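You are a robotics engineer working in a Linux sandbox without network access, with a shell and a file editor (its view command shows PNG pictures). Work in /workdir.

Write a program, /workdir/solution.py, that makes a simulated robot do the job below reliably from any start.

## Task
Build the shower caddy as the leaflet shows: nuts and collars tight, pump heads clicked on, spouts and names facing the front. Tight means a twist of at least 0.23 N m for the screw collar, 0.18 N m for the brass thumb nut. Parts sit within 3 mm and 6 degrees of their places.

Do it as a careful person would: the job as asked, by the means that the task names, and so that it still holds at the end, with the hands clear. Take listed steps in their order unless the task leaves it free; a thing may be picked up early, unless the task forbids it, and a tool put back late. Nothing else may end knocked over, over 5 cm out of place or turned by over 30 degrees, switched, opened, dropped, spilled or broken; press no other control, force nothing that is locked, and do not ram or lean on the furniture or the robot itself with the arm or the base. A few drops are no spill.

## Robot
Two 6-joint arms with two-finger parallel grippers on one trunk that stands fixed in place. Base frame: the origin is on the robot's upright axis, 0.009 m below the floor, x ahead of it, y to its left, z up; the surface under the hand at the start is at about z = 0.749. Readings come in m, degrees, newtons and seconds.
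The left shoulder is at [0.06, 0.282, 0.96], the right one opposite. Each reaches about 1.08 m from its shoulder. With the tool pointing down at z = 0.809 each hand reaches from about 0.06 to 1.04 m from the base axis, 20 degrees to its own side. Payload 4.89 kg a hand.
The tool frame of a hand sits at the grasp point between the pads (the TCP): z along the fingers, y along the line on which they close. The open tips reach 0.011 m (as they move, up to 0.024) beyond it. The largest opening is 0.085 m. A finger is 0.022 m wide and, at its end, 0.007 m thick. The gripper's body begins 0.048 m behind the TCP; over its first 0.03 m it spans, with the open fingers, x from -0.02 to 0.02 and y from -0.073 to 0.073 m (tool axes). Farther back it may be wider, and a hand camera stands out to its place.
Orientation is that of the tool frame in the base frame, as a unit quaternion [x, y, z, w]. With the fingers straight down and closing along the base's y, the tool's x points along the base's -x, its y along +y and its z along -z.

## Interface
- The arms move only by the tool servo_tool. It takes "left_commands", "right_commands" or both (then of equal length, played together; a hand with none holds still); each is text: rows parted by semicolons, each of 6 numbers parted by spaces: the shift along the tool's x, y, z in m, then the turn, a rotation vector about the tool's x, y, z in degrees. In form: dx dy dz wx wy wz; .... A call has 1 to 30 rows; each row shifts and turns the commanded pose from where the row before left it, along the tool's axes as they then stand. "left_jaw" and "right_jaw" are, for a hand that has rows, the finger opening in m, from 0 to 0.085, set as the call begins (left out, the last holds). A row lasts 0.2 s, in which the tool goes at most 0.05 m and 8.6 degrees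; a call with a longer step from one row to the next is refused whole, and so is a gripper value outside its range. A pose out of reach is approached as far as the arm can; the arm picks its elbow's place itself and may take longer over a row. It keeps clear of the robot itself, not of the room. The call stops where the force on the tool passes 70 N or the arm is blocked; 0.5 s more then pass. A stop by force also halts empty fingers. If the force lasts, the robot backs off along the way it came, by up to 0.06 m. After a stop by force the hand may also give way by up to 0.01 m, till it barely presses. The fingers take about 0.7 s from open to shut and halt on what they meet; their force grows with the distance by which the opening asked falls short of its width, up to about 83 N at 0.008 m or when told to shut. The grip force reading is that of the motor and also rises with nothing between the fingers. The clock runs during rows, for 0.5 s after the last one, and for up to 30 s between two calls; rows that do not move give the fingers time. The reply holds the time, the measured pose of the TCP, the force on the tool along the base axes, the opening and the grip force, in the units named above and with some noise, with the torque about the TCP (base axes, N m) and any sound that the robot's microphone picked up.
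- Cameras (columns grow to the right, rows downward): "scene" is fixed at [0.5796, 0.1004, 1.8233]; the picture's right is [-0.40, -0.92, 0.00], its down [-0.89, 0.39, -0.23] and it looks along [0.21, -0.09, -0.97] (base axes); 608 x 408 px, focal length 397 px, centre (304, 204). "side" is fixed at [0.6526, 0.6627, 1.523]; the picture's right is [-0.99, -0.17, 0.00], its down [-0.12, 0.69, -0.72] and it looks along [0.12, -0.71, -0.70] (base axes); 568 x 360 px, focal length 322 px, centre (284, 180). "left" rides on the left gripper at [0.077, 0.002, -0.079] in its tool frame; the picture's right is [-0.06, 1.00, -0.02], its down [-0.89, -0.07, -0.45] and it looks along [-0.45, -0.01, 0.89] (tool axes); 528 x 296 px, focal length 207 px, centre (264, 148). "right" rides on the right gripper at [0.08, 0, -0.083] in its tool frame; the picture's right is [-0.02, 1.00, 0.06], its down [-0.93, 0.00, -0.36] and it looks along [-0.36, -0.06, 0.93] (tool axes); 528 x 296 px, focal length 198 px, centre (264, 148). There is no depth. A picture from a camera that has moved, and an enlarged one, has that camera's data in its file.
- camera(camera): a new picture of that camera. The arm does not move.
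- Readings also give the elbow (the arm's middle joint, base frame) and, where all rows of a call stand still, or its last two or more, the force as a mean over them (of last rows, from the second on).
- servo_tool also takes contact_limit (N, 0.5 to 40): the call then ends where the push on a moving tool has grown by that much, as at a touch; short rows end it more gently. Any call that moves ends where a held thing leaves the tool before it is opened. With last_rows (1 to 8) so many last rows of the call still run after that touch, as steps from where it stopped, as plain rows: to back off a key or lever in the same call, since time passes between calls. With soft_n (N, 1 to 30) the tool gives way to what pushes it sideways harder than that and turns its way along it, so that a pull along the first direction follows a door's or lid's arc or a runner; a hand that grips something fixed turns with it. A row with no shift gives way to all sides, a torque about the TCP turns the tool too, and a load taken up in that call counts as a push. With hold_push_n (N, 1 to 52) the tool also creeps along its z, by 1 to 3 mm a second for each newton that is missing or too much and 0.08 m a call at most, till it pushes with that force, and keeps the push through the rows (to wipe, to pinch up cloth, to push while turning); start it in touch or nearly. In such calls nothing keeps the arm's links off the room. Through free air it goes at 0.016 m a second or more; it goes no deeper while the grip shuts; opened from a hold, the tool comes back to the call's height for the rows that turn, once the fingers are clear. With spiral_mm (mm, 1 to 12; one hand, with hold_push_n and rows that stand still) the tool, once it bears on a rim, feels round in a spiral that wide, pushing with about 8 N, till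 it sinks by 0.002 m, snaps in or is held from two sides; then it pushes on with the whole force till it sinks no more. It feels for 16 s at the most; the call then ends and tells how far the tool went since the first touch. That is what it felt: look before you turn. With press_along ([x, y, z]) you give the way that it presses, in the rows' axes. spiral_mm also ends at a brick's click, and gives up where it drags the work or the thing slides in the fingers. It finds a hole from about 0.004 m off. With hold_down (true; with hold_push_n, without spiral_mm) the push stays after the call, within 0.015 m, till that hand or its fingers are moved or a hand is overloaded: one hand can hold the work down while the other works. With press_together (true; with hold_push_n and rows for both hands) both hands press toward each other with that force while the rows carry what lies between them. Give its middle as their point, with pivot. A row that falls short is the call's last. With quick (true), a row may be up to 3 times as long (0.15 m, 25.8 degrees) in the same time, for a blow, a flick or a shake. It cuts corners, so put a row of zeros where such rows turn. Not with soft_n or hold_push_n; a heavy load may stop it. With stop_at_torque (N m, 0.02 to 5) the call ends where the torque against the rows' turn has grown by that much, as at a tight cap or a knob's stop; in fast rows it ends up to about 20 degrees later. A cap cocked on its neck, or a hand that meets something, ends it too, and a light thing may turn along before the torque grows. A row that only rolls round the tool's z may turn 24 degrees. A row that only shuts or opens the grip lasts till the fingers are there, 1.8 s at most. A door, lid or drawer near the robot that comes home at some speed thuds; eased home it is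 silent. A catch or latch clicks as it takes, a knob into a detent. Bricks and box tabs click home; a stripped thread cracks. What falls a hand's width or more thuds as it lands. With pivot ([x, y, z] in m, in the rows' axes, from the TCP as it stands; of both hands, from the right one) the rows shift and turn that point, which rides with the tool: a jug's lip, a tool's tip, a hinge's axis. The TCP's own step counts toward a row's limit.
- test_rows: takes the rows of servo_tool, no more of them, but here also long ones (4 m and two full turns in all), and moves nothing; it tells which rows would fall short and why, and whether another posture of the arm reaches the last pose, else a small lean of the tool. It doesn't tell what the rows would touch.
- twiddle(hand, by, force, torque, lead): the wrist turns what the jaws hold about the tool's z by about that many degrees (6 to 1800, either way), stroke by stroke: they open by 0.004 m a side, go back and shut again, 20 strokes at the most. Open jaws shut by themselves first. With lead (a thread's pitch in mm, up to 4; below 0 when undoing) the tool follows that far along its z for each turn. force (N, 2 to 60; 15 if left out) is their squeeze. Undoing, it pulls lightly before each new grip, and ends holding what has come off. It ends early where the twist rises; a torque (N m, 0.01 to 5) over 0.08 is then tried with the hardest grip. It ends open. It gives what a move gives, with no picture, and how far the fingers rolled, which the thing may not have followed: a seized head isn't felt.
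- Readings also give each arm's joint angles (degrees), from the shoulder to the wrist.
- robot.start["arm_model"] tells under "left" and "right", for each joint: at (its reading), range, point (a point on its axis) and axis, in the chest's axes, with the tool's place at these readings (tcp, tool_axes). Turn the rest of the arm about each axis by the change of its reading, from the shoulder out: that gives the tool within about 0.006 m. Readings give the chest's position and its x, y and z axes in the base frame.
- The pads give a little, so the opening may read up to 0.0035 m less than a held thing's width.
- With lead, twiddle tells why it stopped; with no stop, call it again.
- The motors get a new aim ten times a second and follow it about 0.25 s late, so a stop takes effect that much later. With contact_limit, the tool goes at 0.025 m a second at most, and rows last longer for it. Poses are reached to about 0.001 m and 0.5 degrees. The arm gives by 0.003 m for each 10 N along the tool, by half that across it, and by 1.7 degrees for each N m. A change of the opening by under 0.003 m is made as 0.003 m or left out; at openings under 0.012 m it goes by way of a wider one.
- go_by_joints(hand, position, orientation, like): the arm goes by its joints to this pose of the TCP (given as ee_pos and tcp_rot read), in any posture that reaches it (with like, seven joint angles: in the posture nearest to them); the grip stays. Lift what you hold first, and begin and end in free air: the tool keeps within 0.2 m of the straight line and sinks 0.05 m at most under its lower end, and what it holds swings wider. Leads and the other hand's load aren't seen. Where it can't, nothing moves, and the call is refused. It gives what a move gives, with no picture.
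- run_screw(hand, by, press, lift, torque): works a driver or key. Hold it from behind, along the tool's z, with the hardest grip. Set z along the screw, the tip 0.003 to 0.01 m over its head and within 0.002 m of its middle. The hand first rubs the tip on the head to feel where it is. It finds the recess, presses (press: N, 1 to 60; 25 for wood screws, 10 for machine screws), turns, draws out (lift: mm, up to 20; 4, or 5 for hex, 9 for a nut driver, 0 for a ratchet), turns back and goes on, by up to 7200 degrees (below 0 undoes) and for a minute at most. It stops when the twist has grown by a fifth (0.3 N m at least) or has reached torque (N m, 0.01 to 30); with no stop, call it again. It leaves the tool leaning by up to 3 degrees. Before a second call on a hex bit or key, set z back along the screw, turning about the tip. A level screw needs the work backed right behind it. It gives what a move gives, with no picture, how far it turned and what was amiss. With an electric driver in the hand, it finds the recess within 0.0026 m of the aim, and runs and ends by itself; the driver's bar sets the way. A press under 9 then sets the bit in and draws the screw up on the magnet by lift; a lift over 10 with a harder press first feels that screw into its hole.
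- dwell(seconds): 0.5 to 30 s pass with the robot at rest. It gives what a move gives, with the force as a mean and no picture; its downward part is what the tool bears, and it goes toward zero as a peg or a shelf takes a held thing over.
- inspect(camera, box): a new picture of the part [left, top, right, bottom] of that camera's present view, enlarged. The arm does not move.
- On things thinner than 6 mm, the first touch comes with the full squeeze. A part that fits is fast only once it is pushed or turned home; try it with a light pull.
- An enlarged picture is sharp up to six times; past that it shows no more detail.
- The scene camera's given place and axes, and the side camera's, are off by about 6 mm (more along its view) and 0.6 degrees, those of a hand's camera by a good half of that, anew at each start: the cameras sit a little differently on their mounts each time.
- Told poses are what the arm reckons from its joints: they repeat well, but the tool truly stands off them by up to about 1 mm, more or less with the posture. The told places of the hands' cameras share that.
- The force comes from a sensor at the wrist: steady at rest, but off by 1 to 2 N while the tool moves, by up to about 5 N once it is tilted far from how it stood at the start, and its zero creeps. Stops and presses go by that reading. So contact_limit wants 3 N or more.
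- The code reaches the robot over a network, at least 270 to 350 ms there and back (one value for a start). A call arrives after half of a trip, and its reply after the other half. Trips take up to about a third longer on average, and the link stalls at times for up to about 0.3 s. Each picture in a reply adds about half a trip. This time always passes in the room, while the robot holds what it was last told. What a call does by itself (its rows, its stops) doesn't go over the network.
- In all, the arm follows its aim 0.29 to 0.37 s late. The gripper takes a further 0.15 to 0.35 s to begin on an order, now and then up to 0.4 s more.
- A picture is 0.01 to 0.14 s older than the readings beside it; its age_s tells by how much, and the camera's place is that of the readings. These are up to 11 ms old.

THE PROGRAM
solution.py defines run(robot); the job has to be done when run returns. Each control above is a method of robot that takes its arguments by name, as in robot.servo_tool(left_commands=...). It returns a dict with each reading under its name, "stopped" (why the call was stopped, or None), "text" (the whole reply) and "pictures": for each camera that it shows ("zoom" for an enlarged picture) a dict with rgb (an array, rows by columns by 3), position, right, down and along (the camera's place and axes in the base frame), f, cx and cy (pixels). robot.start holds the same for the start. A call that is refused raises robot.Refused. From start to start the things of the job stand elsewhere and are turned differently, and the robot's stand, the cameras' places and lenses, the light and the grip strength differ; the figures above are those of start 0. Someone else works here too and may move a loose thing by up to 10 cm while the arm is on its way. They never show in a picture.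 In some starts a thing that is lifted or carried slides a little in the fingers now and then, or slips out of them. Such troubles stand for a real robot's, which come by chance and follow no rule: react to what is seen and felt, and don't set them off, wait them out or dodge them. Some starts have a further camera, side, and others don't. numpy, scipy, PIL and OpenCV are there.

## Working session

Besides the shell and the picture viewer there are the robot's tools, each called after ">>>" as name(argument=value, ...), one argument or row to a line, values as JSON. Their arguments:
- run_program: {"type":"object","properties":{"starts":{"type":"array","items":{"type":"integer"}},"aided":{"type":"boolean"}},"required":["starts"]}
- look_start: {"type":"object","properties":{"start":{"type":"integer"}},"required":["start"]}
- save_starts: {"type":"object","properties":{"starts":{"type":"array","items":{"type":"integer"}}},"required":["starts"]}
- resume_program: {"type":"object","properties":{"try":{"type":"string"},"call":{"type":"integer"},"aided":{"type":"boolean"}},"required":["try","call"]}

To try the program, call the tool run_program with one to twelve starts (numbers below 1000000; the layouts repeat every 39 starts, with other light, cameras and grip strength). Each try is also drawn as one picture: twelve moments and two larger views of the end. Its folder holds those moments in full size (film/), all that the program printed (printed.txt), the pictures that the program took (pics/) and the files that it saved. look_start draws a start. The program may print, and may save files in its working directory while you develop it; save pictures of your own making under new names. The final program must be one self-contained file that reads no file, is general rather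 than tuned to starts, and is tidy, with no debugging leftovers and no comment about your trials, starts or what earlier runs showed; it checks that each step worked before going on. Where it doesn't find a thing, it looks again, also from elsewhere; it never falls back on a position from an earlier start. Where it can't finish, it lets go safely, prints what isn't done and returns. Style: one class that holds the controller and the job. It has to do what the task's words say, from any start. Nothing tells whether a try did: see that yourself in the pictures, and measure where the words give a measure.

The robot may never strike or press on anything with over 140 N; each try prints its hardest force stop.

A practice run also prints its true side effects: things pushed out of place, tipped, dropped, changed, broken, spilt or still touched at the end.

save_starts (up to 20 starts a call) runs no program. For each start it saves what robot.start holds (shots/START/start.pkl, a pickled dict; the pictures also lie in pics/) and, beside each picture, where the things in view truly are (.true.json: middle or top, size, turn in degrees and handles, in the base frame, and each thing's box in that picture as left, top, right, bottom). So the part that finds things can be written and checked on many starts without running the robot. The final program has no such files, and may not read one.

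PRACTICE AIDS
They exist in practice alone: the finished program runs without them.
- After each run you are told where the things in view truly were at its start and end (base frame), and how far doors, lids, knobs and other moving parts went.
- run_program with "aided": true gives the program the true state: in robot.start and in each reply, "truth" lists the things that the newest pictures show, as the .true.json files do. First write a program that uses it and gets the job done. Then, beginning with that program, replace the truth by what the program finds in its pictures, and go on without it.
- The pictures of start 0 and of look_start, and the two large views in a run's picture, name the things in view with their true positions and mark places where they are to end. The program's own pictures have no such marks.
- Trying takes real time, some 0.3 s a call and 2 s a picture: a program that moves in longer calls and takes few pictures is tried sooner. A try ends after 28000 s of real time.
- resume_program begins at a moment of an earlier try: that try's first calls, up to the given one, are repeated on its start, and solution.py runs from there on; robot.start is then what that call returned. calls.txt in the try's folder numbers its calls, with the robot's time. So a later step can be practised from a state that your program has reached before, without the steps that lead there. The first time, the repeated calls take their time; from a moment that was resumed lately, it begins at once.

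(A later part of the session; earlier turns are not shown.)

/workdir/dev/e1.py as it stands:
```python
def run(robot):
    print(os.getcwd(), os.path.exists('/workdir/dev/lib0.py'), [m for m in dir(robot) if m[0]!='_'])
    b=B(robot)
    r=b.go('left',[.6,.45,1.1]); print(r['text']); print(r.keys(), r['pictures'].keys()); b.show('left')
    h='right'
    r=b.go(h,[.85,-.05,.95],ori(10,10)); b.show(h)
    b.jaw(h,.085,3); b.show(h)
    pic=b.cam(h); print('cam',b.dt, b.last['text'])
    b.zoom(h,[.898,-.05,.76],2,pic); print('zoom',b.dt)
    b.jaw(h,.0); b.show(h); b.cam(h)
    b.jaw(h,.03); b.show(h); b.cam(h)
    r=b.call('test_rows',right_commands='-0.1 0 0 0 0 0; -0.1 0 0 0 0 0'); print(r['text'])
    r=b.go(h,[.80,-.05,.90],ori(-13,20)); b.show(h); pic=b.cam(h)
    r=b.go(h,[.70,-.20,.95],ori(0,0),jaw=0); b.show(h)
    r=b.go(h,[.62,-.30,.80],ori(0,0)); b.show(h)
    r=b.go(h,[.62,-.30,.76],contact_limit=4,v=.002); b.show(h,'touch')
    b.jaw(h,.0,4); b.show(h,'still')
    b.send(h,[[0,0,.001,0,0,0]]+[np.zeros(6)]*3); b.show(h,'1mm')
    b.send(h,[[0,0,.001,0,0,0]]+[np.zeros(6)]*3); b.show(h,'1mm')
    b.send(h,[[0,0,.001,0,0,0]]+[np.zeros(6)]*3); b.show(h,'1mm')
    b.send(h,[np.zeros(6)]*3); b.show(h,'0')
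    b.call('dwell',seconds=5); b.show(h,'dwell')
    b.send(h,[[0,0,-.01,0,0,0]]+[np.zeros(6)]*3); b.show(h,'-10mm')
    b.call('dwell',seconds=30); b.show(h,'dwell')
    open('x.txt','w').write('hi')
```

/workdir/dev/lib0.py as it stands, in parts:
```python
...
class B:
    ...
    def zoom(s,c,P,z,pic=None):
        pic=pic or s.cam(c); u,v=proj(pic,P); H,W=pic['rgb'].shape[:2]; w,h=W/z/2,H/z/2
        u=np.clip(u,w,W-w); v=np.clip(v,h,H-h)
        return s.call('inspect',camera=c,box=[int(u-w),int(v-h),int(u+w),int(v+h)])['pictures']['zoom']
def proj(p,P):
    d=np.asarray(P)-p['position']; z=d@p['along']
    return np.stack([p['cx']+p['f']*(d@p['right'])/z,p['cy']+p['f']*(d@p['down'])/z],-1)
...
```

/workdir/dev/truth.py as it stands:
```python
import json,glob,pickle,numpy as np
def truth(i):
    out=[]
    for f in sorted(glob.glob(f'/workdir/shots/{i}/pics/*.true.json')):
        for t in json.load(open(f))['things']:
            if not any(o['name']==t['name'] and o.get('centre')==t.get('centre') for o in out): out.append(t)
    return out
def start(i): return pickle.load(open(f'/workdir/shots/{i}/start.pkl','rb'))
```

>>> run_program(
  starts=[1,2,3,4,5,6],
)

```text
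start 1: the program ran to its end; ended at 23 s after 33 calls; force stops 0; side effects: none; picture: runs/012_start1/film.png
truly, at the start (base frame, m): caddy base middle [0.853, -0.026, 0.796], turned -79.0 degrees; green caddy bottle middle [0.888, 0.196, 0.793], turned -168.0 degrees; dip tube pump middle [0.841, -0.292, 0.811], turned 19.0 degrees; green name plate middle [0.699, -0.241, 0.751], turned -109.0 degrees; orange caddy bottle middle [0.973, 0.316, 0.793], turned 60.0 degrees; dip tube pump middle [0.801, -0.329, 0.811], turned 1.0 degrees; orange name plate middle [0.644, -0.397, 0.751], turned -109.0 degrees; pink caddy bottle middle [0.845, 0.292, 0.793], turned -79.0 degrees; dip tube pump middle [0.76, -0.367, 0.811], turned 175.0 degrees; pink name plate middle [0.667, -0.331, 0.751], turned 72.0 degrees; lock plate middle [0.723, 0.028, 0.746], turned -86.0 degrees; white drip tray middle [0.635, 0.064, 0.741], turned -89.0 degrees; screw collar middle [0.781, 0.249, 0.739], turned -102.0 degrees; pump head middle [0.651, 0.234, 0.741], turned -82.0 degrees; screw collar middle [0.752, 0.318, 0.739], turned -107.0 degrees; pump head middle [0.686, 0.343, 0.741], turned -140.0 degrees
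truly, at the end (base frame, m): caddy base middle [0.853, -0.026, 0.796], turned -79.0 degrees; green caddy bottle middle [0.888, 0.196, 0.793], turned -168.0 degrees; dip tube pump middle [0.841, -0.292, 0.811], turned 19.0 degrees; green name plate middle [0.699, -0.241, 0.751], turned -109.0 degrees; orange caddy bottle middle [0.973, 0.316, 0.793], turned 60.0 degrees; dip tube pump middle [0.801, -0.329, 0.811], turned 1.0 degrees; orange name plate middle [0.644, -0.397, 0.751], turned -109.0 degrees; pink caddy bottle middle [0.845, 0.292, 0.793], turned -79.0 degrees; dip tube pump middle [0.76, -0.367, 0.811], turned 175.0 degrees; pink name plate middle [0.667, -0.331, 0.751], turned 72.0 degrees; lock plate middle [0.723, 0.028, 0.746], turned -86.0 degrees; white drip tray middle [0.635, 0.064, 0.741], turned -89.0 degrees; screw collar middle [0.781, 0.249, 0.739], turned -102.0 degrees; pump head middle [0.651, 0.234, 0.741], turned -82.0 degrees; screw collar middle [0.752, 0.318, 0.739], turned -107.0 degrees; pump head middle [0.686, 0.343, 0.741], turned -140.0 degrees
8467.537330627441 20.91400647163391

start 2: the program ran to its end; ended at 24 s after 33 calls; force stops 0; side effects: none; picture: runs/012_start2/film.png
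truly, at the start (base frame, m): caddy base middle [0.846, 0.013, 0.796], turned -81.0 degrees; green caddy bottle middle [0.954, 0.302, 0.792], turned -160.0 degrees; dip tube pump middle [0.908, -0.254, 0.81], turned -39.0 degrees; green name plate middle [0.775, -0.343, 0.752], turned 81.0 degrees; orange caddy bottle middle [0.846, 0.362, 0.792], turned 102.0 degrees; dip tube pump middle [0.939, -0.296, 0.81], turned -123.0 degrees; orange name plate middle [0.787, -0.264, 0.752], turned 81.0 degrees; pink caddy bottle middle [0.876, 0.251, 0.792], turned 3.0 degrees; dip tube pump middle [0.971, -0.339, 0.81], turned -9.0 degrees; pink name plate middle [0.799, -0.185, 0.752], turned 82.0 degrees; lock plate middle [0.653, 0.053, 0.748], turned -102.0 degrees; white drip tray middle [0.728, 0.034, 0.742], turned 90.0 degrees; screw collar middle [0.66, 0.31, 0.74], turned 59.0 degrees; pump head middle [0.682, 0.222, 0.743], turned -71.0 degrees; screw collar middle [0.814, 0.239, 0.74], turned -64.0 degrees; pump head middle [0.747, 0.212, 0.743], turned 91.0 degrees
truly, at the end (base frame, m): caddy base middle [0.846, 0.013, 0.796], turned -81.0 degrees; green caddy bottle middle [0.954, 0.302, 0.792], turned -160.0 degrees; dip tube pump middle [0.908, -0.254, 0.81], turned -39.0 degrees; green name plate middle [0.775, -0.343, 0.752], turned 81.0 degrees; orange caddy bottle middle [0.846, 0.362, 0.792], turned 102.0 degrees; dip tube pump middle [0.939, -0.296, 0.81], turned -123.0 degrees; orange name plate middle [0.787, -0.264, 0.752], turned 81.0 degrees; pink caddy bottle middle [0.876, 0.251, 0.792], turned 3.0 degrees; dip tube pump middle [0.971, -0.339, 0.81], turned -9.0 degrees; pink name plate middle [0.799, -0.185, 0.752], turned 82.0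 degrees; lock plate middle [0.653, 0.053, 0.748], turned -102.0 degrees; white drip tray middle [0.728, 0.034, 0.742], turned 90.0 degrees; screw collar middle [0.66, 0.31, 0.74], turned 59.0 degrees; pump head middle [0.682, 0.222, 0.743], turned -71.0 degrees; screw collar middle [0.814, 0.239, 0.74], turned -64.0 degrees; pump head middle [0.747, 0.212, 0.743], turned 91.0 degrees
8467.027563333511 21.065495252609253

start 3: the program ran to its end; ended at 22 s after 33 calls; force stops 0; side effects: none; picture: runs/012_start3/film.png
truly, at the start (base frame, m): caddy base middle [0.865, -0.191, 0.798], turned 59.0 degrees; green caddy bottle middle [1.027, 0.258, 0.795], turned -77.0 degrees; dip tube pump middle [0.912, -0.452, 0.812], turned -105.0 degrees; green name plate middle [0.769, -0.394, 0.756], turned 89.0 degrees; orange caddy bottle middle [0.795, 0.33, 0.795], turned 45.0 degrees; dip tube pump middle [0.876, -0.489, 0.812], turned -77.0 degrees; orange name plate middle [0.768, -0.548, 0.756], turned 89.0 degrees; pink caddy bottle middle [0.951, 0.256, 0.795], turned 44.0 degrees; dip tube pump middle [0.841, -0.526, 0.812], turned -6.0 degrees; pink name plate middle [0.768, -0.471, 0.756], turned 89.0 degrees; lock plate middle [0.668, -0.193, 0.753], turned -85.0 degrees; white drip tray middle [0.77, -0.129, 0.746], turned -110.0 degrees; screw collar middle [0.85, 0.136, 0.745], turned -87.0 degrees; pump head middle [0.707, -0.475, 0.747], turned -100.0 degrees; screw collar middle [0.781, 0.163, 0.745], turned -67.0 degrees; pump head middle [0.812, 0.25, 0.747], turned -148.0 degrees
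truly, at the end (base frame, m): caddy base middle [0.865, -0.191, 0.798], turned 59.0 degrees; green caddy bottle middle [1.027, 0.258, 0.795], turned -77.0 degrees; dip tube pump middle [0.912, -0.452, 0.812], turned -105.0 degrees; green name plate middle [0.769, -0.394, 0.756], turned 89.0 degrees; orange caddy bottle middle [0.795, 0.33, 0.795], turned 45.0 degrees; dip tube pump middle [0.876, -0.489, 0.812], turned -77.0 degrees; orange name plate middle [0.768, -0.548, 0.756], turned 89.0 degrees; pink caddy bottle middle [0.951, 0.256, 0.795], turned 44.0 degrees; dip tube pump middle [0.841, -0.526, 0.812], turned -6.0 degrees; pink name plate middle [0.768, -0.471, 0.756], turned 89.0 degrees; lock plate middle [0.668, -0.193, 0.753], turned -85.0 degrees; white drip tray middle [0.77, -0.129, 0.746], turned -110.0 degrees; screw collar middle [0.85, 0.136, 0.745], turned -87.0 degrees; pump head middle [0.707, -0.475, 0.747], turned -100.0 degrees; screw collar middle [0.781, 0.163, 0.745], turned -67.0 degrees; pump head middle [0.812, 0.25, 0.747], turned -148.0 degrees
8467.360946893692 20.41517949104309

start 4: the program ran to its end; ended at 24 s after 33 calls; force stops 0; side effects: none; picture: runs/012_start4/film.png
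truly, at the start (base frame, m): caddy base middle [0.884, -0.085, 0.801], turned -91.0 degrees; green caddy bottle middle [0.817, 0.265, 0.797], turned -89.0 degrees; dip tube pump middle [0.896, -0.313, 0.816], turned -27.0 degrees; green name plate middle [0.75, -0.43, 0.755], turned 107.0 degrees; orange caddy bottle middle [0.844, 0.151, 0.797], turned -13.0 degrees; dip tube pump middle [0.916, -0.364, 0.816], turned -4.0 degrees; orange name plate middle [0.775, -0.51, 0.755], turned 107.0 degrees; pink caddy bottle middle [0.96, 0.194, 0.797], turned -159.0 degrees; dip tube pump middle [0.936, -0.416, 0.816], turned 136.0 degrees; pink name plate middle [0.726, -0.351, 0.755], turned 107.0 degrees; lock plate middle [0.725, -0.108, 0.751], turned -81.0 degrees; white drip tray middle [0.622, -0.078, 0.744], turned -87.0 degrees; screw collar middle [0.636, 0.196, 0.743], turned 37.0 degrees; pump head middle [0.701, 0.192, 0.745], turned -52.0 degrees; screw collar middle [0.63, 0.121, 0.743], turned -109.0 degrees; pump head middle [0.759, 0.151, 0.745], turned 87.0 degrees
truly, at the end (base frame, m): caddy base middle [0.884, -0.085, 0.801], turned -91.0 degrees; green caddy bottle middle [0.817, 0.265, 0.797], turned -89.0 degrees; dip tube pump middle [0.896, -0.313, 0.816], turned -27.0 degrees; green name plate middle [0.75, -0.43, 0.755], turned 107.0 degrees; orange caddy bottle middle [0.844, 0.151, 0.797], turned -13.0 degrees; dip tube pump middle [0.916, -0.364, 0.816], turned -4.0 degrees; orange name plate middle [0.775, -0.51, 0.755], turned 107.0 degrees; pink caddy bottle middle [0.96, 0.194, 0.797], turned -159.0 degrees; dip tube pump middle [0.936, -0.416, 0.816], turned 136.0 degrees; pink name plate middle [0.726, -0.351, 0.755],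 turned 107.0 degrees; lock plate middle [0.725, -0.108, 0.751], turned -81.0 degrees; white drip tray middle [0.622, -0.078, 0.744], turned -87.0 degrees; screw collar middle [0.636, 0.196, 0.743], turned 37.0 degrees; pump head middle [0.701, 0.192, 0.745], turned -52.0 degrees; screw collar middle [0.63, 0.121, 0.743], turned -109.0 degrees; pump head middle [0.759, 0.151, 0.745], turned 87.0 degrees
8487.979202270508 21.188573122024536

start 5: the program ran to its end; ended at 26 s after 33 calls; force stops 0; side effects: none; picture: runs/012_start5/film.png
truly, at the start (base frame, m): caddy base middle [0.887, 0.151, 0.803], turned -93.0 degrees; green caddy bottle middle [0.62, 0.556, 0.799], turned -177.0 degrees; dip tube pump middle [0.954, -0.081, 0.819], turned 144.0 degrees; green name plate middle [0.837, -0.224, 0.754], turned -65.0 degrees; orange caddy bottle middle [0.844, 0.51, 0.799], turned 53.0 degrees; dip tube pump middle [0.966, -0.138, 0.819], turned -101.0 degrees; orange name plate middle [0.875, -0.305, 0.754], turned -65.0 degrees; pink caddy bottle middle [0.859, 0.429, 0.799], turned 22.0 degrees; dip tube pump middle [0.954, -0.211, 0.819], turned 170.0 degrees; pink name plate middle [0.798, -0.143, 0.754], turned 115.0 degrees; lock plate middle [0.728, 0.146, 0.747], turned 100.0 degrees; white drip tray middle [0.654, 0.125, 0.742], turned -76.0 degrees; screw collar middle [0.785, 0.37, 0.741], turned -69.0 degrees; pump head middle [0.622, 0.379, 0.743], turned 79.0 degrees; screw collar middle [0.622, 0.321, 0.741], turned 86.0 degrees; pump head middle [0.782, 0.424, 0.743], turned 84.0 degrees
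truly, at the end (base frame, m): caddy base middle [0.887, 0.151, 0.803], turned -93.0 degrees; green caddy bottle middle [0.62, 0.556, 0.799], turned -177.0 degrees; dip tube pump middle [0.954, -0.081, 0.819], turned 144.0 degrees; green name plate middle [0.837, -0.224, 0.754], turned -65.0 degrees; orange caddy bottle middle [0.844, 0.51, 0.799], turned 53.0 degrees; dip tube pump middle [0.966, -0.138, 0.819], turned -101.0 degrees; orange name plate middle [0.875, -0.305, 0.754], turned -65.0 degrees; pink caddy bottle middle [0.859, 0.429, 0.799], turned 22.0 degrees; dip tube pump middle [0.954, -0.211, 0.819], turned 170.0 degrees; pink name plate middle [0.798, -0.143, 0.754], turned 115.0 degrees; lock plate middle [0.728, 0.146, 0.747], turned 100.0 degrees; white drip tray middle [0.654, 0.125, 0.742], turned -76.0 degrees; screw collar middle [0.785, 0.37, 0.741], turned -69.0 degrees; pump head middle [0.622, 0.379, 0.743], turned 79.0 degrees; screw collar middle [0.622, 0.321, 0.741], turned 86.0 degrees; pump head middle [0.782, 0.424, 0.743], turned 84.0 degrees
8485.698340654373 23.04926562309265

start 6: the program ran to its end; ended at 23 s after 33 calls; force stops 0; side effects: none; picture: runs/012_start6/film.png
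truly, at the start (base frame, m): caddy base middle [0.908, -0.037, 0.808], turned -90.0 degrees; green caddy bottle middle [0.808, 0.48, 0.804], turned -33.0 degrees; dip tube pump middle [0.882, -0.264, 0.822], turned -175.0 degrees; green name plate middle [0.79, -0.335, 0.763], turned -81.0 degrees; orange caddy bottle middle [0.808, 0.322, 0.804], turned -5.0 degrees; dip tube pump middle [0.918, -0.303, 0.822], turned -47.0 degrees; orange name plate middle [0.778, -0.254, 0.763], turned 98.0 degrees; pink caddy bottle middle [0.666, 0.429, 0.804], turned -3.0 degrees; dip tube pump middle [0.955, -0.343, 0.822], turned 0.0 degrees; pink name plate middle [0.802, -0.416, 0.763], turned -82.0 degrees; lock plate middle [0.75, -0.032, 0.758], turned 87.0 degrees; white drip tray middle [0.668, -0.003, 0.752], turned -73.0 degrees; screw collar middle [0.864, 0.208, 0.751], turned -164.0 degrees; pump head middle [0.633, 0.168, 0.753], turned -75.0 degrees; screw collar middle [0.747, 0.195, 0.751], turned -88.0 degrees; pump head middle [0.715, 0.277, 0.753], turned -90.0 degrees
truly, at the end (base frame, m): caddy base middle [0.908, -0.037, 0.808], turned -90.0 degrees; green caddy bottle middle [0.808, 0.48, 0.804], turned -33.0 degrees; dip tube pump middle [0.882, -0.264, 0.822], turned -175.0 degrees; green name plate middle [0.79, -0.335, 0.763], turned -81.0 degrees; orange caddy bottle middle [0.808, 0.322, 0.804], turned -5.0 degrees; dip tube pump middle [0.918, -0.303, 0.822], turned -47.0 degrees; orange name plate middle [0.778, -0.254, 0.763], turned 98.0 degrees; pink caddy bottle middle [0.666, 0.429, 0.804], turned -3.0 degrees; dip tube pump middle [0.955, -0.343, 0.822], turned 0.0 degrees; pink name plate middle [0.802, -0.416, 0.763], turned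 -82.0 degrees; lock plate middle [0.75, -0.032, 0.758], turned 87.0 degrees; white drip tray middle [0.668, -0.003, 0.752], turned -73.0 degrees; screw collar middle [0.864, 0.208, 0.751], turned -164.0 degrees; pump head middle [0.633, 0.168, 0.753], turned -75.0 degrees; screw collar middle [0.747, 0.195, 0.751], turned -88.0 degrees; pump head middle [0.715, 0.277, 0.753], turned -90.0 degrees
8471.090548992157 21.504979372024536
```

```bash
cd /workdir; tail -n1 runs/01[2-7]*/printed.txt; cut -c1-250 runs/012*/log.txt
```

```text
==> runs/012_start1/printed.txt <==
8467.537330627441 20.91400647163391

==> runs/012_start2/printed.txt <==
8467.027563333511 21.065495252609253

==> runs/012_start3/printed.txt <==
8467.360946893692 20.41517949104309

==> runs/012_start4/printed.txt <==
8487.979202270508 21.188573122024536

==> runs/012_start5/printed.txt <==
8485.698340654373 23.04926562309265

==> runs/012_start6/printed.txt <==
8471.090548992157 21.504979372024536
 # 1 t 2.3 r1.4 l [0.6595 0.1696 1.08  ] [-0.01  7.91 -0.12] F [0.0, -0.2, 0.1] T [0.04, 0.01, -0.02] gap 0.0853 0.2 elb 67.5 []
 # 1 t 2.3 r1.4 r [ 0.6598 -0.1705  1.0802] [0.02 7.91 0.23] F [-0.6, -0.3, -0.8] T [0.03, -0.07, -0.03] gap 0.0853 0.0 elb 67.5 []
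 # 10 t 8.9 r1.9 l [0.7801 0.4795 1.0497] [-49.96   4.87  -0.12] F [0.2, -0.2, 0.4] T [0.04, 0.04, -0.02] gap 0.0853 0.0 elb 60.2 []
 # 10 t 8.9 r1.9 r [ 0.7795 -0.481   1.05  ] [50.12  5.03  0.33] F [-0.4, -0.1, 0.1] T [-0.01, -0.06, 0.0] gap 0.0853 0.1 elb 60.0 []
 # 19 t 15.2 r1.7 l [0.5197 0.5199 1.1003] [-1.493e+01  1.100e-01 -1.000e-02] F [0.4, 0.0, -0.1] T [0.02, 0.07, 0.0] gap 0.0853 0.1 elb 101.2 []
 # 19 t 15.2 r1.7 r [ 0.5197 -0.5198  1.1003] [ 1.482e+01 -1.100e-01 -1.000e-02] F [0.3, -0.2, -0.2] T [0.01, 0.05, -0.02] gap 0.0853 0.0 elb 101.3 []
 # 28 t 20.9 r1.2 l [0.4198 0.6    1.1001] [0. 0. 0.] F [0.5, 0.3, 0.1] T [-0.03, 0.07, -0.01] gap 0.0853 0.0 elb 109.3 []
 # 28 t 20.9 r1.2 r [ 0.4193 -0.6002  1.0999] [ 0.    0.   -0.11] F [-0.1, 0.0, -0.8] T [0.01, -0.01, 0.0] gap 0.0853 0.1 elb 109.4 []
 # 1 t 2.0 r1.2 l [0.6602 0.1701 1.0799] [0.   8.02 0.  ] F [-0.1, -0.1, -0.2] T [-0.01, 0.01, -0.02] gap 0.0853 0.0 elb 67.3 []
 # 1 t 2.0 r1.2 r [ 0.6599 -0.1703  1.0799] [ 0.1   7.91 -0.22] F [-0.6, 1.1, 0.1] T [-0.16, -0.08, 0.03] gap 0.0853 0.1 elb 67.3 []
 # 10 t 8.7 r1.9 l [0.7797 0.4801 1.05  ] [-5.00e+01  5.08e+00  4.00e-02] F [0.1, -0.2, 0.4] T [0.02, 0.03, 0.0] gap 0.0853 0.0 elb 60.3 []
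 # 10 t 8.7 r1.9 r [ 0.78   -0.4808  1.0498] [4.985e+01 5.180e+00 1.000e-02] F [-0.3, 0.6, -0.1] T [-0.11, -0.05, 0.03] gap 0.0853 0.1 elb 60.1 []
 # 19 t 15.2 r1.7 l [0.5201 0.5205 1.0999] [-15.06   0.1   -0.13] F [-0.1, 0.4, 0.3] T [-0.03, -0.01, 0.02] gap 0.0853 0.1 elb 101.2 []
 # 19 t 15.2 r1.7 r [ 0.52   -0.5202  1.0996] [14.95  0.23  0.03] F [-0.2, -0.2, 0.1] T [0.02, -0.03, 0.0] gap 0.0853 0.0 elb 101.2 []
 # 28 t 21.0 r1.1 l [0.42   0.6    1.1005] [ 0.23 -0.12  0.23] F [-0.1, -0.4, 0.5] T [0.09, -0.01, -0.01] gap 0.0853 0.1 elb 109.4 []
 # 28 t 21.0 r1.1 r [ 0.4196 -0.6001  1.0996] [ 0.11 -0.11 -0.11] F [0.5, 0.8, -0.4] T [-0.1, 0.07, 0.0] gap 0.0853 0.1 elb 109.5 []
 # 1 t 1.9 r1.1 l [0.6601 0.1694 1.0793] [0.   7.91 0.  ] F [-0.6, 0.6, 0.6] T [-0.1, -0.09, 0.01] gap 0.0851 0.1 elb 67.5 []
 # 1 t 1.9 r1.1 r [ 0.6593 -0.1696  1.0801] [0.12 7.8  0.01] F [0.1, -0.3, 0.3] T [0.05, 0.0, -0.01] gap 0.0851 0.1 elb 67.6 []
 # 10 t 8.3 r1.9 l [0.7804 0.4796 1.05  ] [-50.2    5.02   0.18] F [-0.5, -0.5, 0.2] T [0.04, -0.07, -0.02] gap 0.0851 0.0 elb 60.2 []
 # 10 t 8.3 r1.9 r [ 0.7802 -0.4806  1.0503] [50.09  5.02 -0.18] F [-0.1, -0.3, 0.2] T [0.04, -0.01, 0.02] gap 0.0851 0.1 elb 60.4 []
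 # 19 t 14.4 r1.8 l [0.5203 0.5202 1.0996] [-15.06  -0.11   0.02] F [0.3, 0.2, 0.1] T [-0.05, 0.05, 0.01] gap 0.0851 0.1 elb 101.3 []
 # 19 t 14.4 r1.8 r [ 0.5197 -0.5201  1.1001] [15.06 -0.21 -0.14] F [0.3, -0.4, 0.3] T [0.07, 0.05, 0.0] gap 0.0851 0.0 elb 101.4 []
 # 28 t 19.9 r1.2 l [0.4201 0.5999 1.1001] [ 0.11  0.11 -0.23] F [0.2, -0.2, 0.0] T [0.03, 0.0, -0.01] gap 0.0851 0.1 elb 109.2 []
 # 28 t 19.9 r1.2 r [ 0.4193 -0.6002  1.1003] [-0.11 -0.   -0.11] F [0.6, -0.1, 0.4] T [0.02, 0.11, 0.0] gap 0.0851 0.1 elb 109.4 []
 # 1 t 2.4 r1.5 l [0.6597 0.1702 1.08  ] [0.   7.91 0.  ] F [0.9, 0.1, -0.2] T [-0.03, 0.17, 0.01] gap 0.0853 0.1 elb 67.4 []
 # 1 t 2.4 r1.5 r [ 0.6597 -0.1701  1.0798] [0.  7.8 0. ] F [-0.4, 0.7, 0.8] T [-0.11, -0.06, 0.02] gap 0.0853 0.0 elb 67.6 []
 # 10 t 9.1 r1.9 l [0.7807 0.4801 1.0504] [-5.01e+01  5.08e+00  3.00e-02] F [-0.1, 1.3, -0.7] T [-0.17, -0.01, 0.02] gap 0.0853 0.0 elb 60.0 []
 # 10 t 9.1 r1.9 r [ 0.7803 -0.48    1.0505] [50.01  4.83  0.23] F [-0.3, 0.6, 0.4] T [-0.05, -0.03, 0.02] gap 0.0853 0.1 elb 60.0 []
 # 19 t 15.4 r1.7 l [0.5199 0.5201 1.0996] [-15.17  -0.08   0.24] F [0.5, 0.0, -0.2] T [-0.02, 0.1, 0.0] gap 0.0853 0.1 elb 101.4 []
 # 19 t 15.4 r1.7 r [ 0.5198 -0.5202  1.1002] [15.06 -0.02  0.11] F [-0.6, -0.4, 0.3] T [0.07, -0.07, -0.02] gap 0.0853 0.1 elb 101.2 []
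 # 28 t 21.1 r1.2 l [0.4206 0.6    1.1001] [-0.   -0.23  0.34] F [0.3, -0.6, 0.2] T [0.07, 0.06, 0.01] gap 0.0853 0.0 elb 109.4 []
 # 28 t 21.1 r1.2 r [ 0.4197 -0.6002  1.0998] [-0.11  0.    0.11] F [0.3, 0.7, 0.7] T [-0.1, 0.05, 0.02] gap 0.0853 0.0 elb 109.3 []
 # 1 t 2.7 r1.6 l [0.6594 0.1696 1.0802] [-0.02  7.91 -0.23] F [0.3, -0.8, 0.8] T [0.12, 0.02, -0.03] gap 0.0853 0.0 elb 67.6 []
 # 1 t 2.7 r1.6 r [ 0.6601 -0.1702  1.0802] [-0.01  7.91 -0.12] F [-0.1, 0.7, 0.2] T [-0.11, -0.01, 0.03] gap 0.0853 0.0 elb 67.3 []
 # 10 t 10.0 r1.8 l [0.7799 0.4801 1.0502] [-5.01e+01  4.92e+00 -2.00e-02] F [0.4, -0.1, 0.7] T [0.01, 0.05, 0.0] gap 0.0853 0.1 elb 60.2 []
 # 10 t 10.0 r1.8 r [ 0.7796 -0.4805  1.0492] [50.11  5.08  0.23] F [0.3, 0.3, -0.5] T [-0.05, 0.05, 0.01] gap 0.0853 0.1 elb 60.1 []
 # 19 t 17.1 r1.8 l [0.5198 0.5199 1.0995] [-15.17   0.02   0.11] F [0.1, 0.3, 0.5] T [-0.04, 0.01, 0.0] gap 0.0853 0.0 elb 101.4 []
 # 19 t 17.1 r1.8 r [ 0.5196 -0.5201  1.0996] [15.06 -0.1  -0.13] F [-0.6, -0.2, -0.2] T [0.03, -0.08, 0.01] gap 0.0853 0.1 elb 101.4 []
 # 28 t 23.6 r1.2 l [0.4201 0.5996 1.0998] [ 0.   -0.11  0.  ] F [-0.3, -0.2, 0.4] T [0.04, -0.05, -0.01] gap 0.0853 0.1 elb 109.5 []
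 # 28 t 23.6 r1.2 r [ 0.4198 -0.5998  1.0996] [-0.11  0.11  0.23] F [0.4, 0.4, -0.2] T [-0.04, 0.06, 0.03] gap 0.0853 0.0 elb 109.2 []
 # 1 t 2.0 r1.3 l [0.6601 0.1703 1.0793] [0.01 7.91 0.12] F [0.2, -0.2, 0.5] T [0.02, 0.03, 0.0] gap 0.0851 0.1 elb 67.4 []
 # 1 t 2.0 r1.3 r [ 0.6602 -0.1698  1.0796] [0.   8.02 0.  ] F [-1.4, 0.5, -0.4] T [-0.09, -0.18, 0.03] gap 0.0851 0.1 elb 67.3 []
 # 10 t 8.8 r1.9 l [0.7805 0.4801 1.0499] [-50.     5.13  -0.12] F [-0.2, -0.1, 0.7] T [0.01, -0.02, 0.01] gap 0.0851 0.0 elb 59.9 []
 # 10 t 8.8 r1.9 r [ 0.7804 -0.4801  1.0506] [49.84  5.12 -0.15] F [-0.6, 0.7, 0.1] T [-0.1, -0.09, 0.03] gap 0.0851 0.1 elb 60.2 []
 # 19 t 15.1 r1.6 l [0.5196 0.5201 1.1001] [-15.06  -0.11   0.02] F [0.7, -0.3, 0.5] T [0.05, 0.11, 0.0] gap 0.0851 0.0 elb 101.3 []
 # 19 t 15.1 r1.6 r [ 0.5199 -0.5195  1.0998] [15.06  0.14 -0.21] F [-0.6, 0.1, -0.2] T [-0.01, -0.1, 0.0] gap 0.0851 0.1 elb 101.2 []
 # 28 t 20.7 r1.2 l [0.4203 0.5998 1.1001] [0.23 0.   0.  ] F [0.7, -0.5, 0.5] T [0.08, 0.08, -0.01] gap 0.0851 0.0 elb 109.3 []
 # 28 t 20.7 r1.2 r [ 0.4198 -0.5995  1.0999] [-0.11 -0.34 -0.11] F [-0.7, 0.2, 0.3] T [-0.04, -0.1, -0.01] gap 0.0851 0.1 elb 109.5 []
```

```bash
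cd /workdir; ls runs/012_start5/pics | grep png | tr '\n' ' '; cat > dev/t1.py <<'E'
import cv2,glob,numpy as np,sys,json
fs=sorted(glob.glob(f'/workdir/runs/012_start{sys.argv[1]}/pics/*zoom.png'))
ims=[cv2.imread(f) for f in fs]; print([i.shape for i in ims[::4]])
def q(k): 
    a=ims[4*k:4*k+4]; return np.vstack([np.hstack(a[:2]),np.hstack(a[2:])])
rows=[np.hstack([cv2.resize(q(2*k+j),(960,540),interpolation=cv2.INTER_AREA) for j in range(2)]) for k in range(3)]
cv2.imwrite('/workdir/view/a.png',np.vstack(rows)); cv2.imwrite('/workdir/view/b.png',q(6))
E
python3 dev/t1.py 5
```

```text
000_left.png 000_right.png 000_scene.png 000_side.png 002_zoom.png 003_zoom.png 004_zoom.png 005_zoom.png 006_zoom.png 008_zoom.png 009_zoom.png 010_zoom.png 012_zoom.png 014_zoom.png 015_zoom.png 016_zoom.png 017_zoom.png 018_zoom.png 019_zoom.png 020_zoom.png 023_zoom.png 024_zoom.png 025_zoom.png 026_zoom.png 027_zoom.png 028_zoom.png 029_zoom.png 030_zoom.png 033_scene.png 034_zoom.png 035_zoom.png 036_zoom.png 037_zoom.png [(296, 528, 3), (296, 528, 3), (296, 528, 3), (296, 528, 3), (296, 528, 3), (296, 528, 3), (408, 608, 3)]
```

View /workdir/view/a.png

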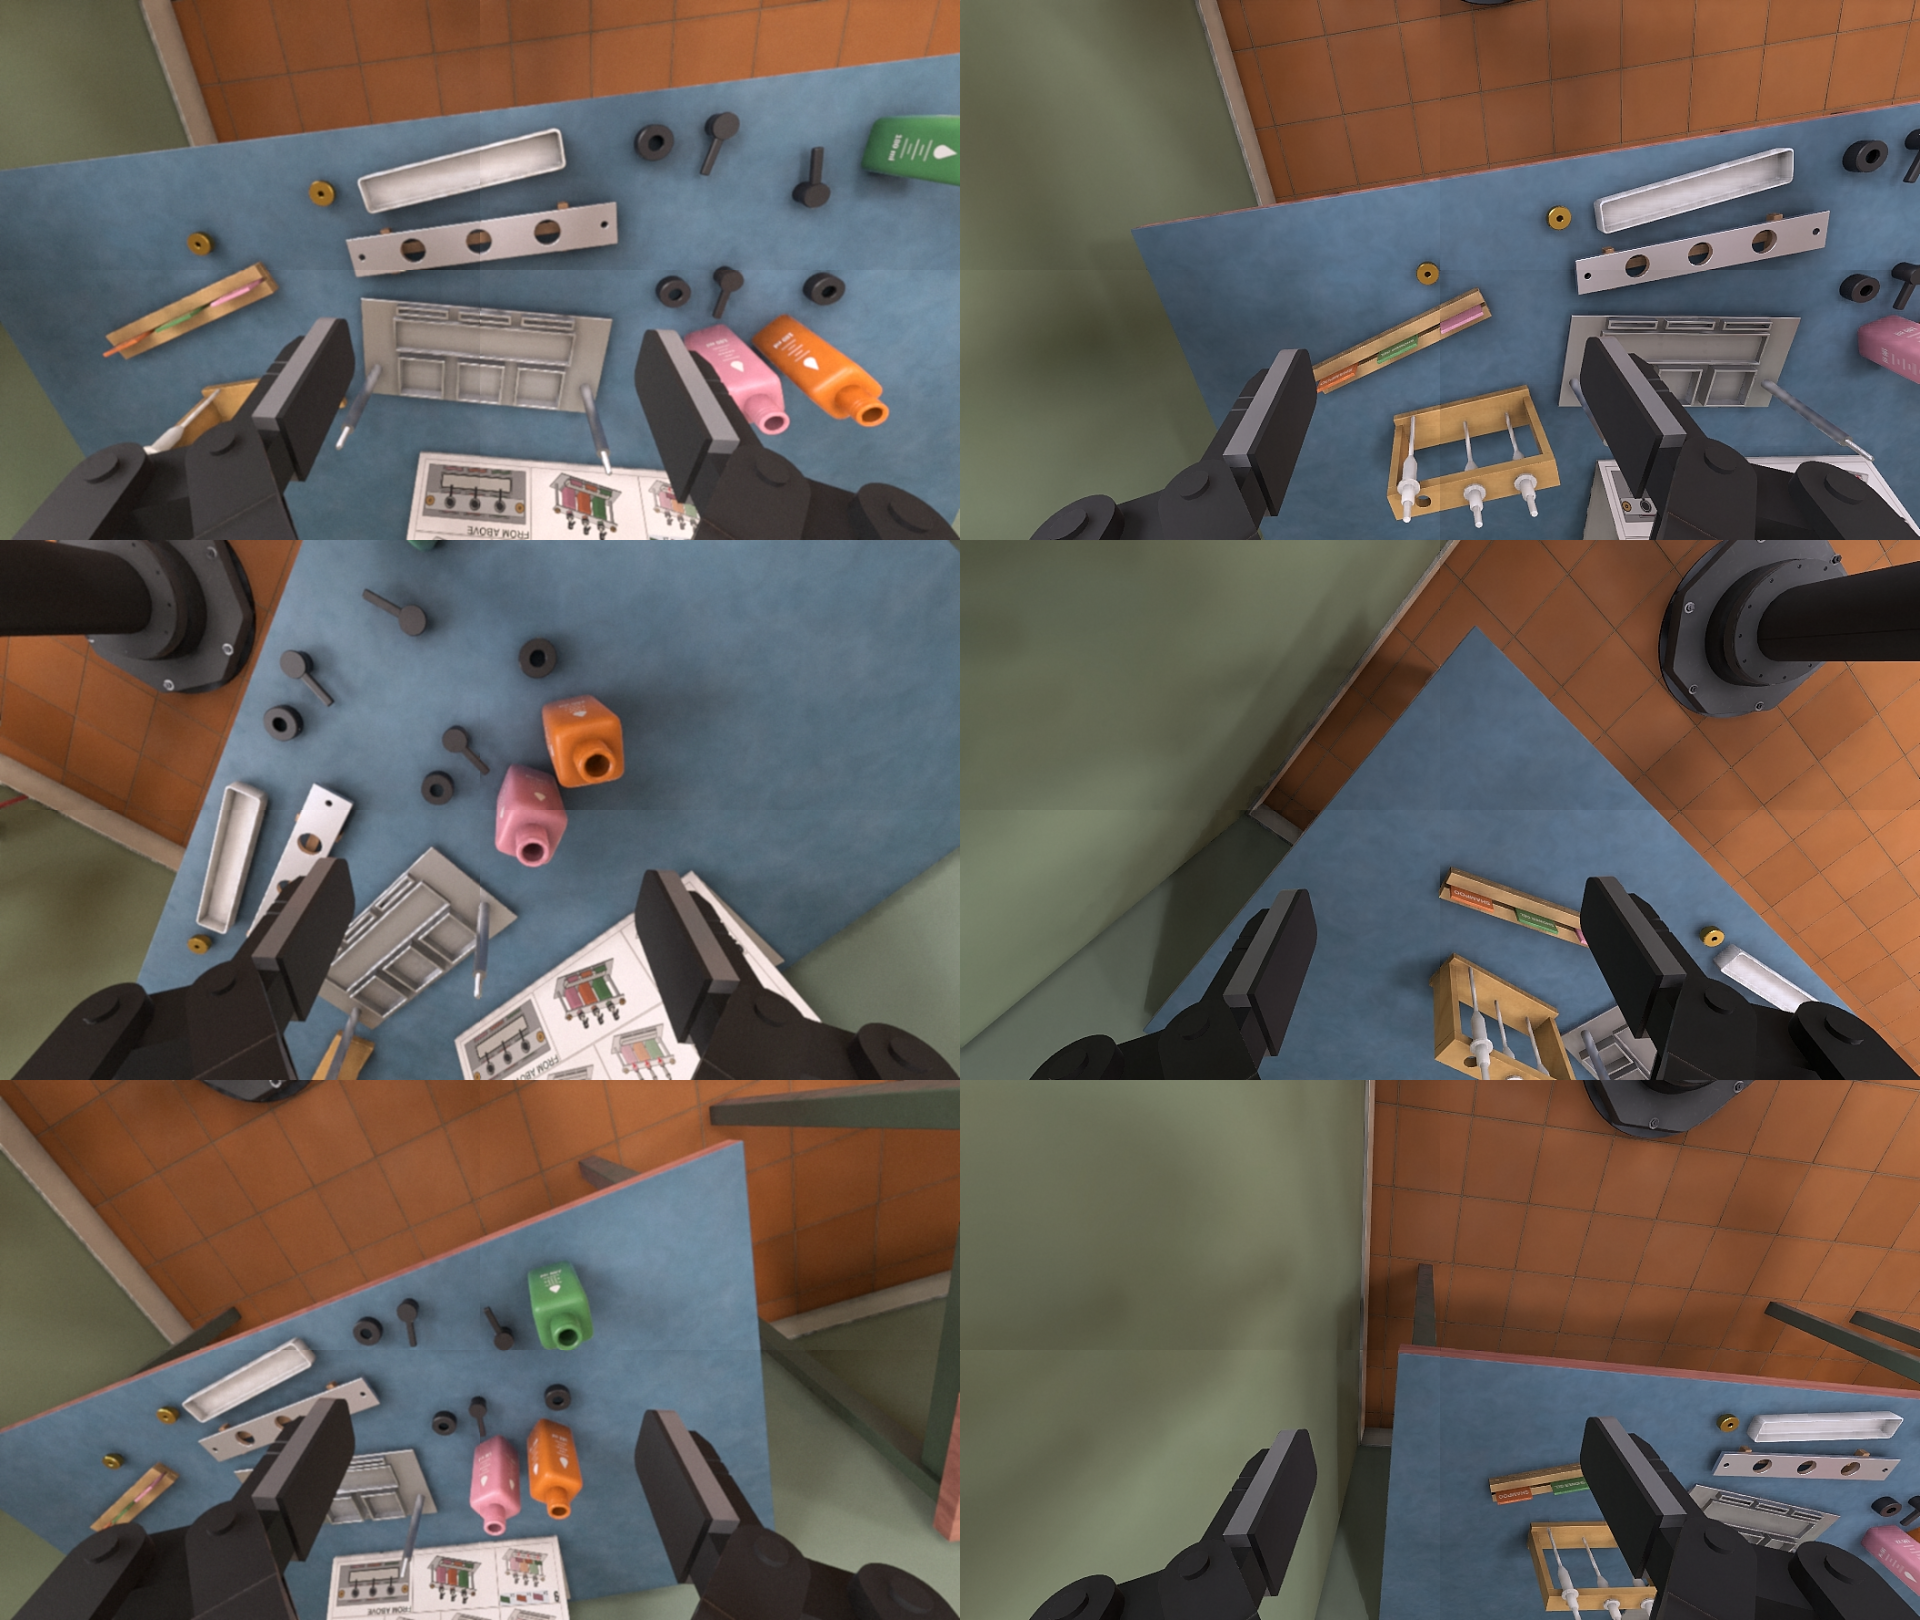

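```bash
cd /workdir; cat > dev/t2.py <<'E'
import sys; sys.path.insert(0,'/workdir/dev')
from truth import *
import cv2
res=.0035; xs=np.arange(1.2,.52,-res); ys=np.arange(.68,-.68,-res); X,Y=np.meshgrid(xs,ys,indexing='ij')
ims=[];rows=[]
for i in range(39):
    s=start(i); T=truth(i); p=s['pictures']['scene']; b=[t for t in T if t['name']=='caddy base'][0]; z=b['centre'][2]-b['size'][2]/2
    pl=[t for t in T if t['name']=='lock plate'][0]; tr=[t for t in T if 'tray' in t['name']][0]
    d=np.stack([X,Y,X*0+z+.01],-1)-p['position']; w=d@p['along']
    im=cv2.remap(cv2.GaussianBlur(p['rgb'][...,::-1].copy(),(0,0),.5),(p['cx']-.5+p['f']*(d@p['right'])/w).astype('f4'),(p['cy']-.5+p['f']*(d@p['down'])/w).astype('f4'),cv2.INTER_LINEAR)
    for k in(1,-1): cv2.circle(im,(int((.68-k*.42)/res),int((1.2-.06)/res)),int(.975/res),(0,255,255),1,cv2.LINE_AA)
    cv2.putText(im,str(i),(3,18),0,.6,(0,0,255),2); rows.append((b['centre'][0],i,im))
rows.sort(key=lambda r:-r[0]); print([(i,x) for x,i,_ in rows])
ims=[r[2] for r in rows[:25]]
cv2.imwrite('view/a.png',np.vstack([np.hstack(ims[k:k+5]) for k in range(0,25,5)]))
print(start(0)['arm_model']['left']); print(start(0)['arm_model']['right'])
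E
python3 dev/t2.py
```

```text
[(21, 1.005), (23, 0.968), (25, 0.957), (33, 0.952), (10, 0.929), (30, 0.928), (8, 0.921), (9, 0.916), (6, 0.908), (11, 0.907), (14, 0.904), (17, 0.904), (22, 0.904), (20, 0.903), (24, 0.903), (37, 0.903), (7, 0.902), (0, 0.898), (29, 0.896), (38, 0.894), (31, 0.893), (16, 0.892), (12, 0.888), (5, 0.887), (36, 0.885), (4, 0.884), (15, 0.878), (18, 0.876), (27, 0.875), (19, 0.872), (34, 0.871), (35, 0.87), (3, 0.865), (28, 0.861), (32, 0.86), (1, 0.853), (13, 0.851), (2, 0.846), (26, 0.841)]
{'at': [-0.25, 6.19, 0.0, 93.67, 99.82, 89.75, -0.23], 'range': [[-170.0, 170.0], [-95.0, 112.0], [0.0, 0.0], [2.0, 164.0], [-66.0, 273.0], [-170.0, 170.0], [-175.0, 175.0]], 'point': [[0.06, 0.42, 0.0], [0.0606, 0.282, 0.0], [0.0606, 0.282, 0.0], [0.1059, 0.4132, 0.4225], [0.4921, 0.4149, 0.3554], [0.4926, 0.2879, 0.3554], [0.5925, 0.2879, 0.2553]], 'axis': [[0.0, 0.0, -1.0], [-0.0044, 1.0, 0.0], [0.0, 0.0, 0.0], [-0.0044, 1.0, 0.0], [0.0044, -1.0, 0.0], [1.0, 0.0044, -0.0008], [0.0008, 0.0045, 1.0]], 'slides': [False, False, False, False, False, False, False], 'tcp': [0.5924, 0.2872, 0.1132], 'tool_axes': [[-1.0, -0.0004, 0.0008], [-0.0004, 1.0, -0.0044], [-0.0008, -0.0045, -1.0]]}
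{'at': [3.72, 15.11, 0.0, 85.54, 100.66, 90.0, 3.75], 'range': [[-170.0, 170.0], [-95.0, 112.0], [0.0, 0.0], [2.0, 164.0], [-66.0, 273.0], [-170.0, 170.0], [-175.0, 175.0]], 'point': [[0.06, -0.42, 0.0], [0.0511, -0.2823, 0.0], [0.0511, -0.2823, 0.0], [0.1701, -0.4058, 0.4103], [0.5546, -0.3808, 0.3378], [0.5463, -0.2541, 0.3378], [0.6461, -0.2476, 0.2378]], 'axis': [[0.0, 0.0, 1.0], [-0.0649, 0.9979, 0.0], [0.0, 0.0, 0.0], [-0.0649, 0.9979, 0.0], [0.0649, -0.9979, 0.0], [-0.9979, -0.0649, -0.0001], [0.0001, 0.0, -1.0]], 'slides': [False, False, False, False, False, False, False], 'tcp': [0.6461, -0.2476, 0.0958], 'tool_axes': [[-1.0, 0.0005, -0.0001], [0.0005, 1.0, 0.0], [0.0001, 0.0, -1.0]]}
```

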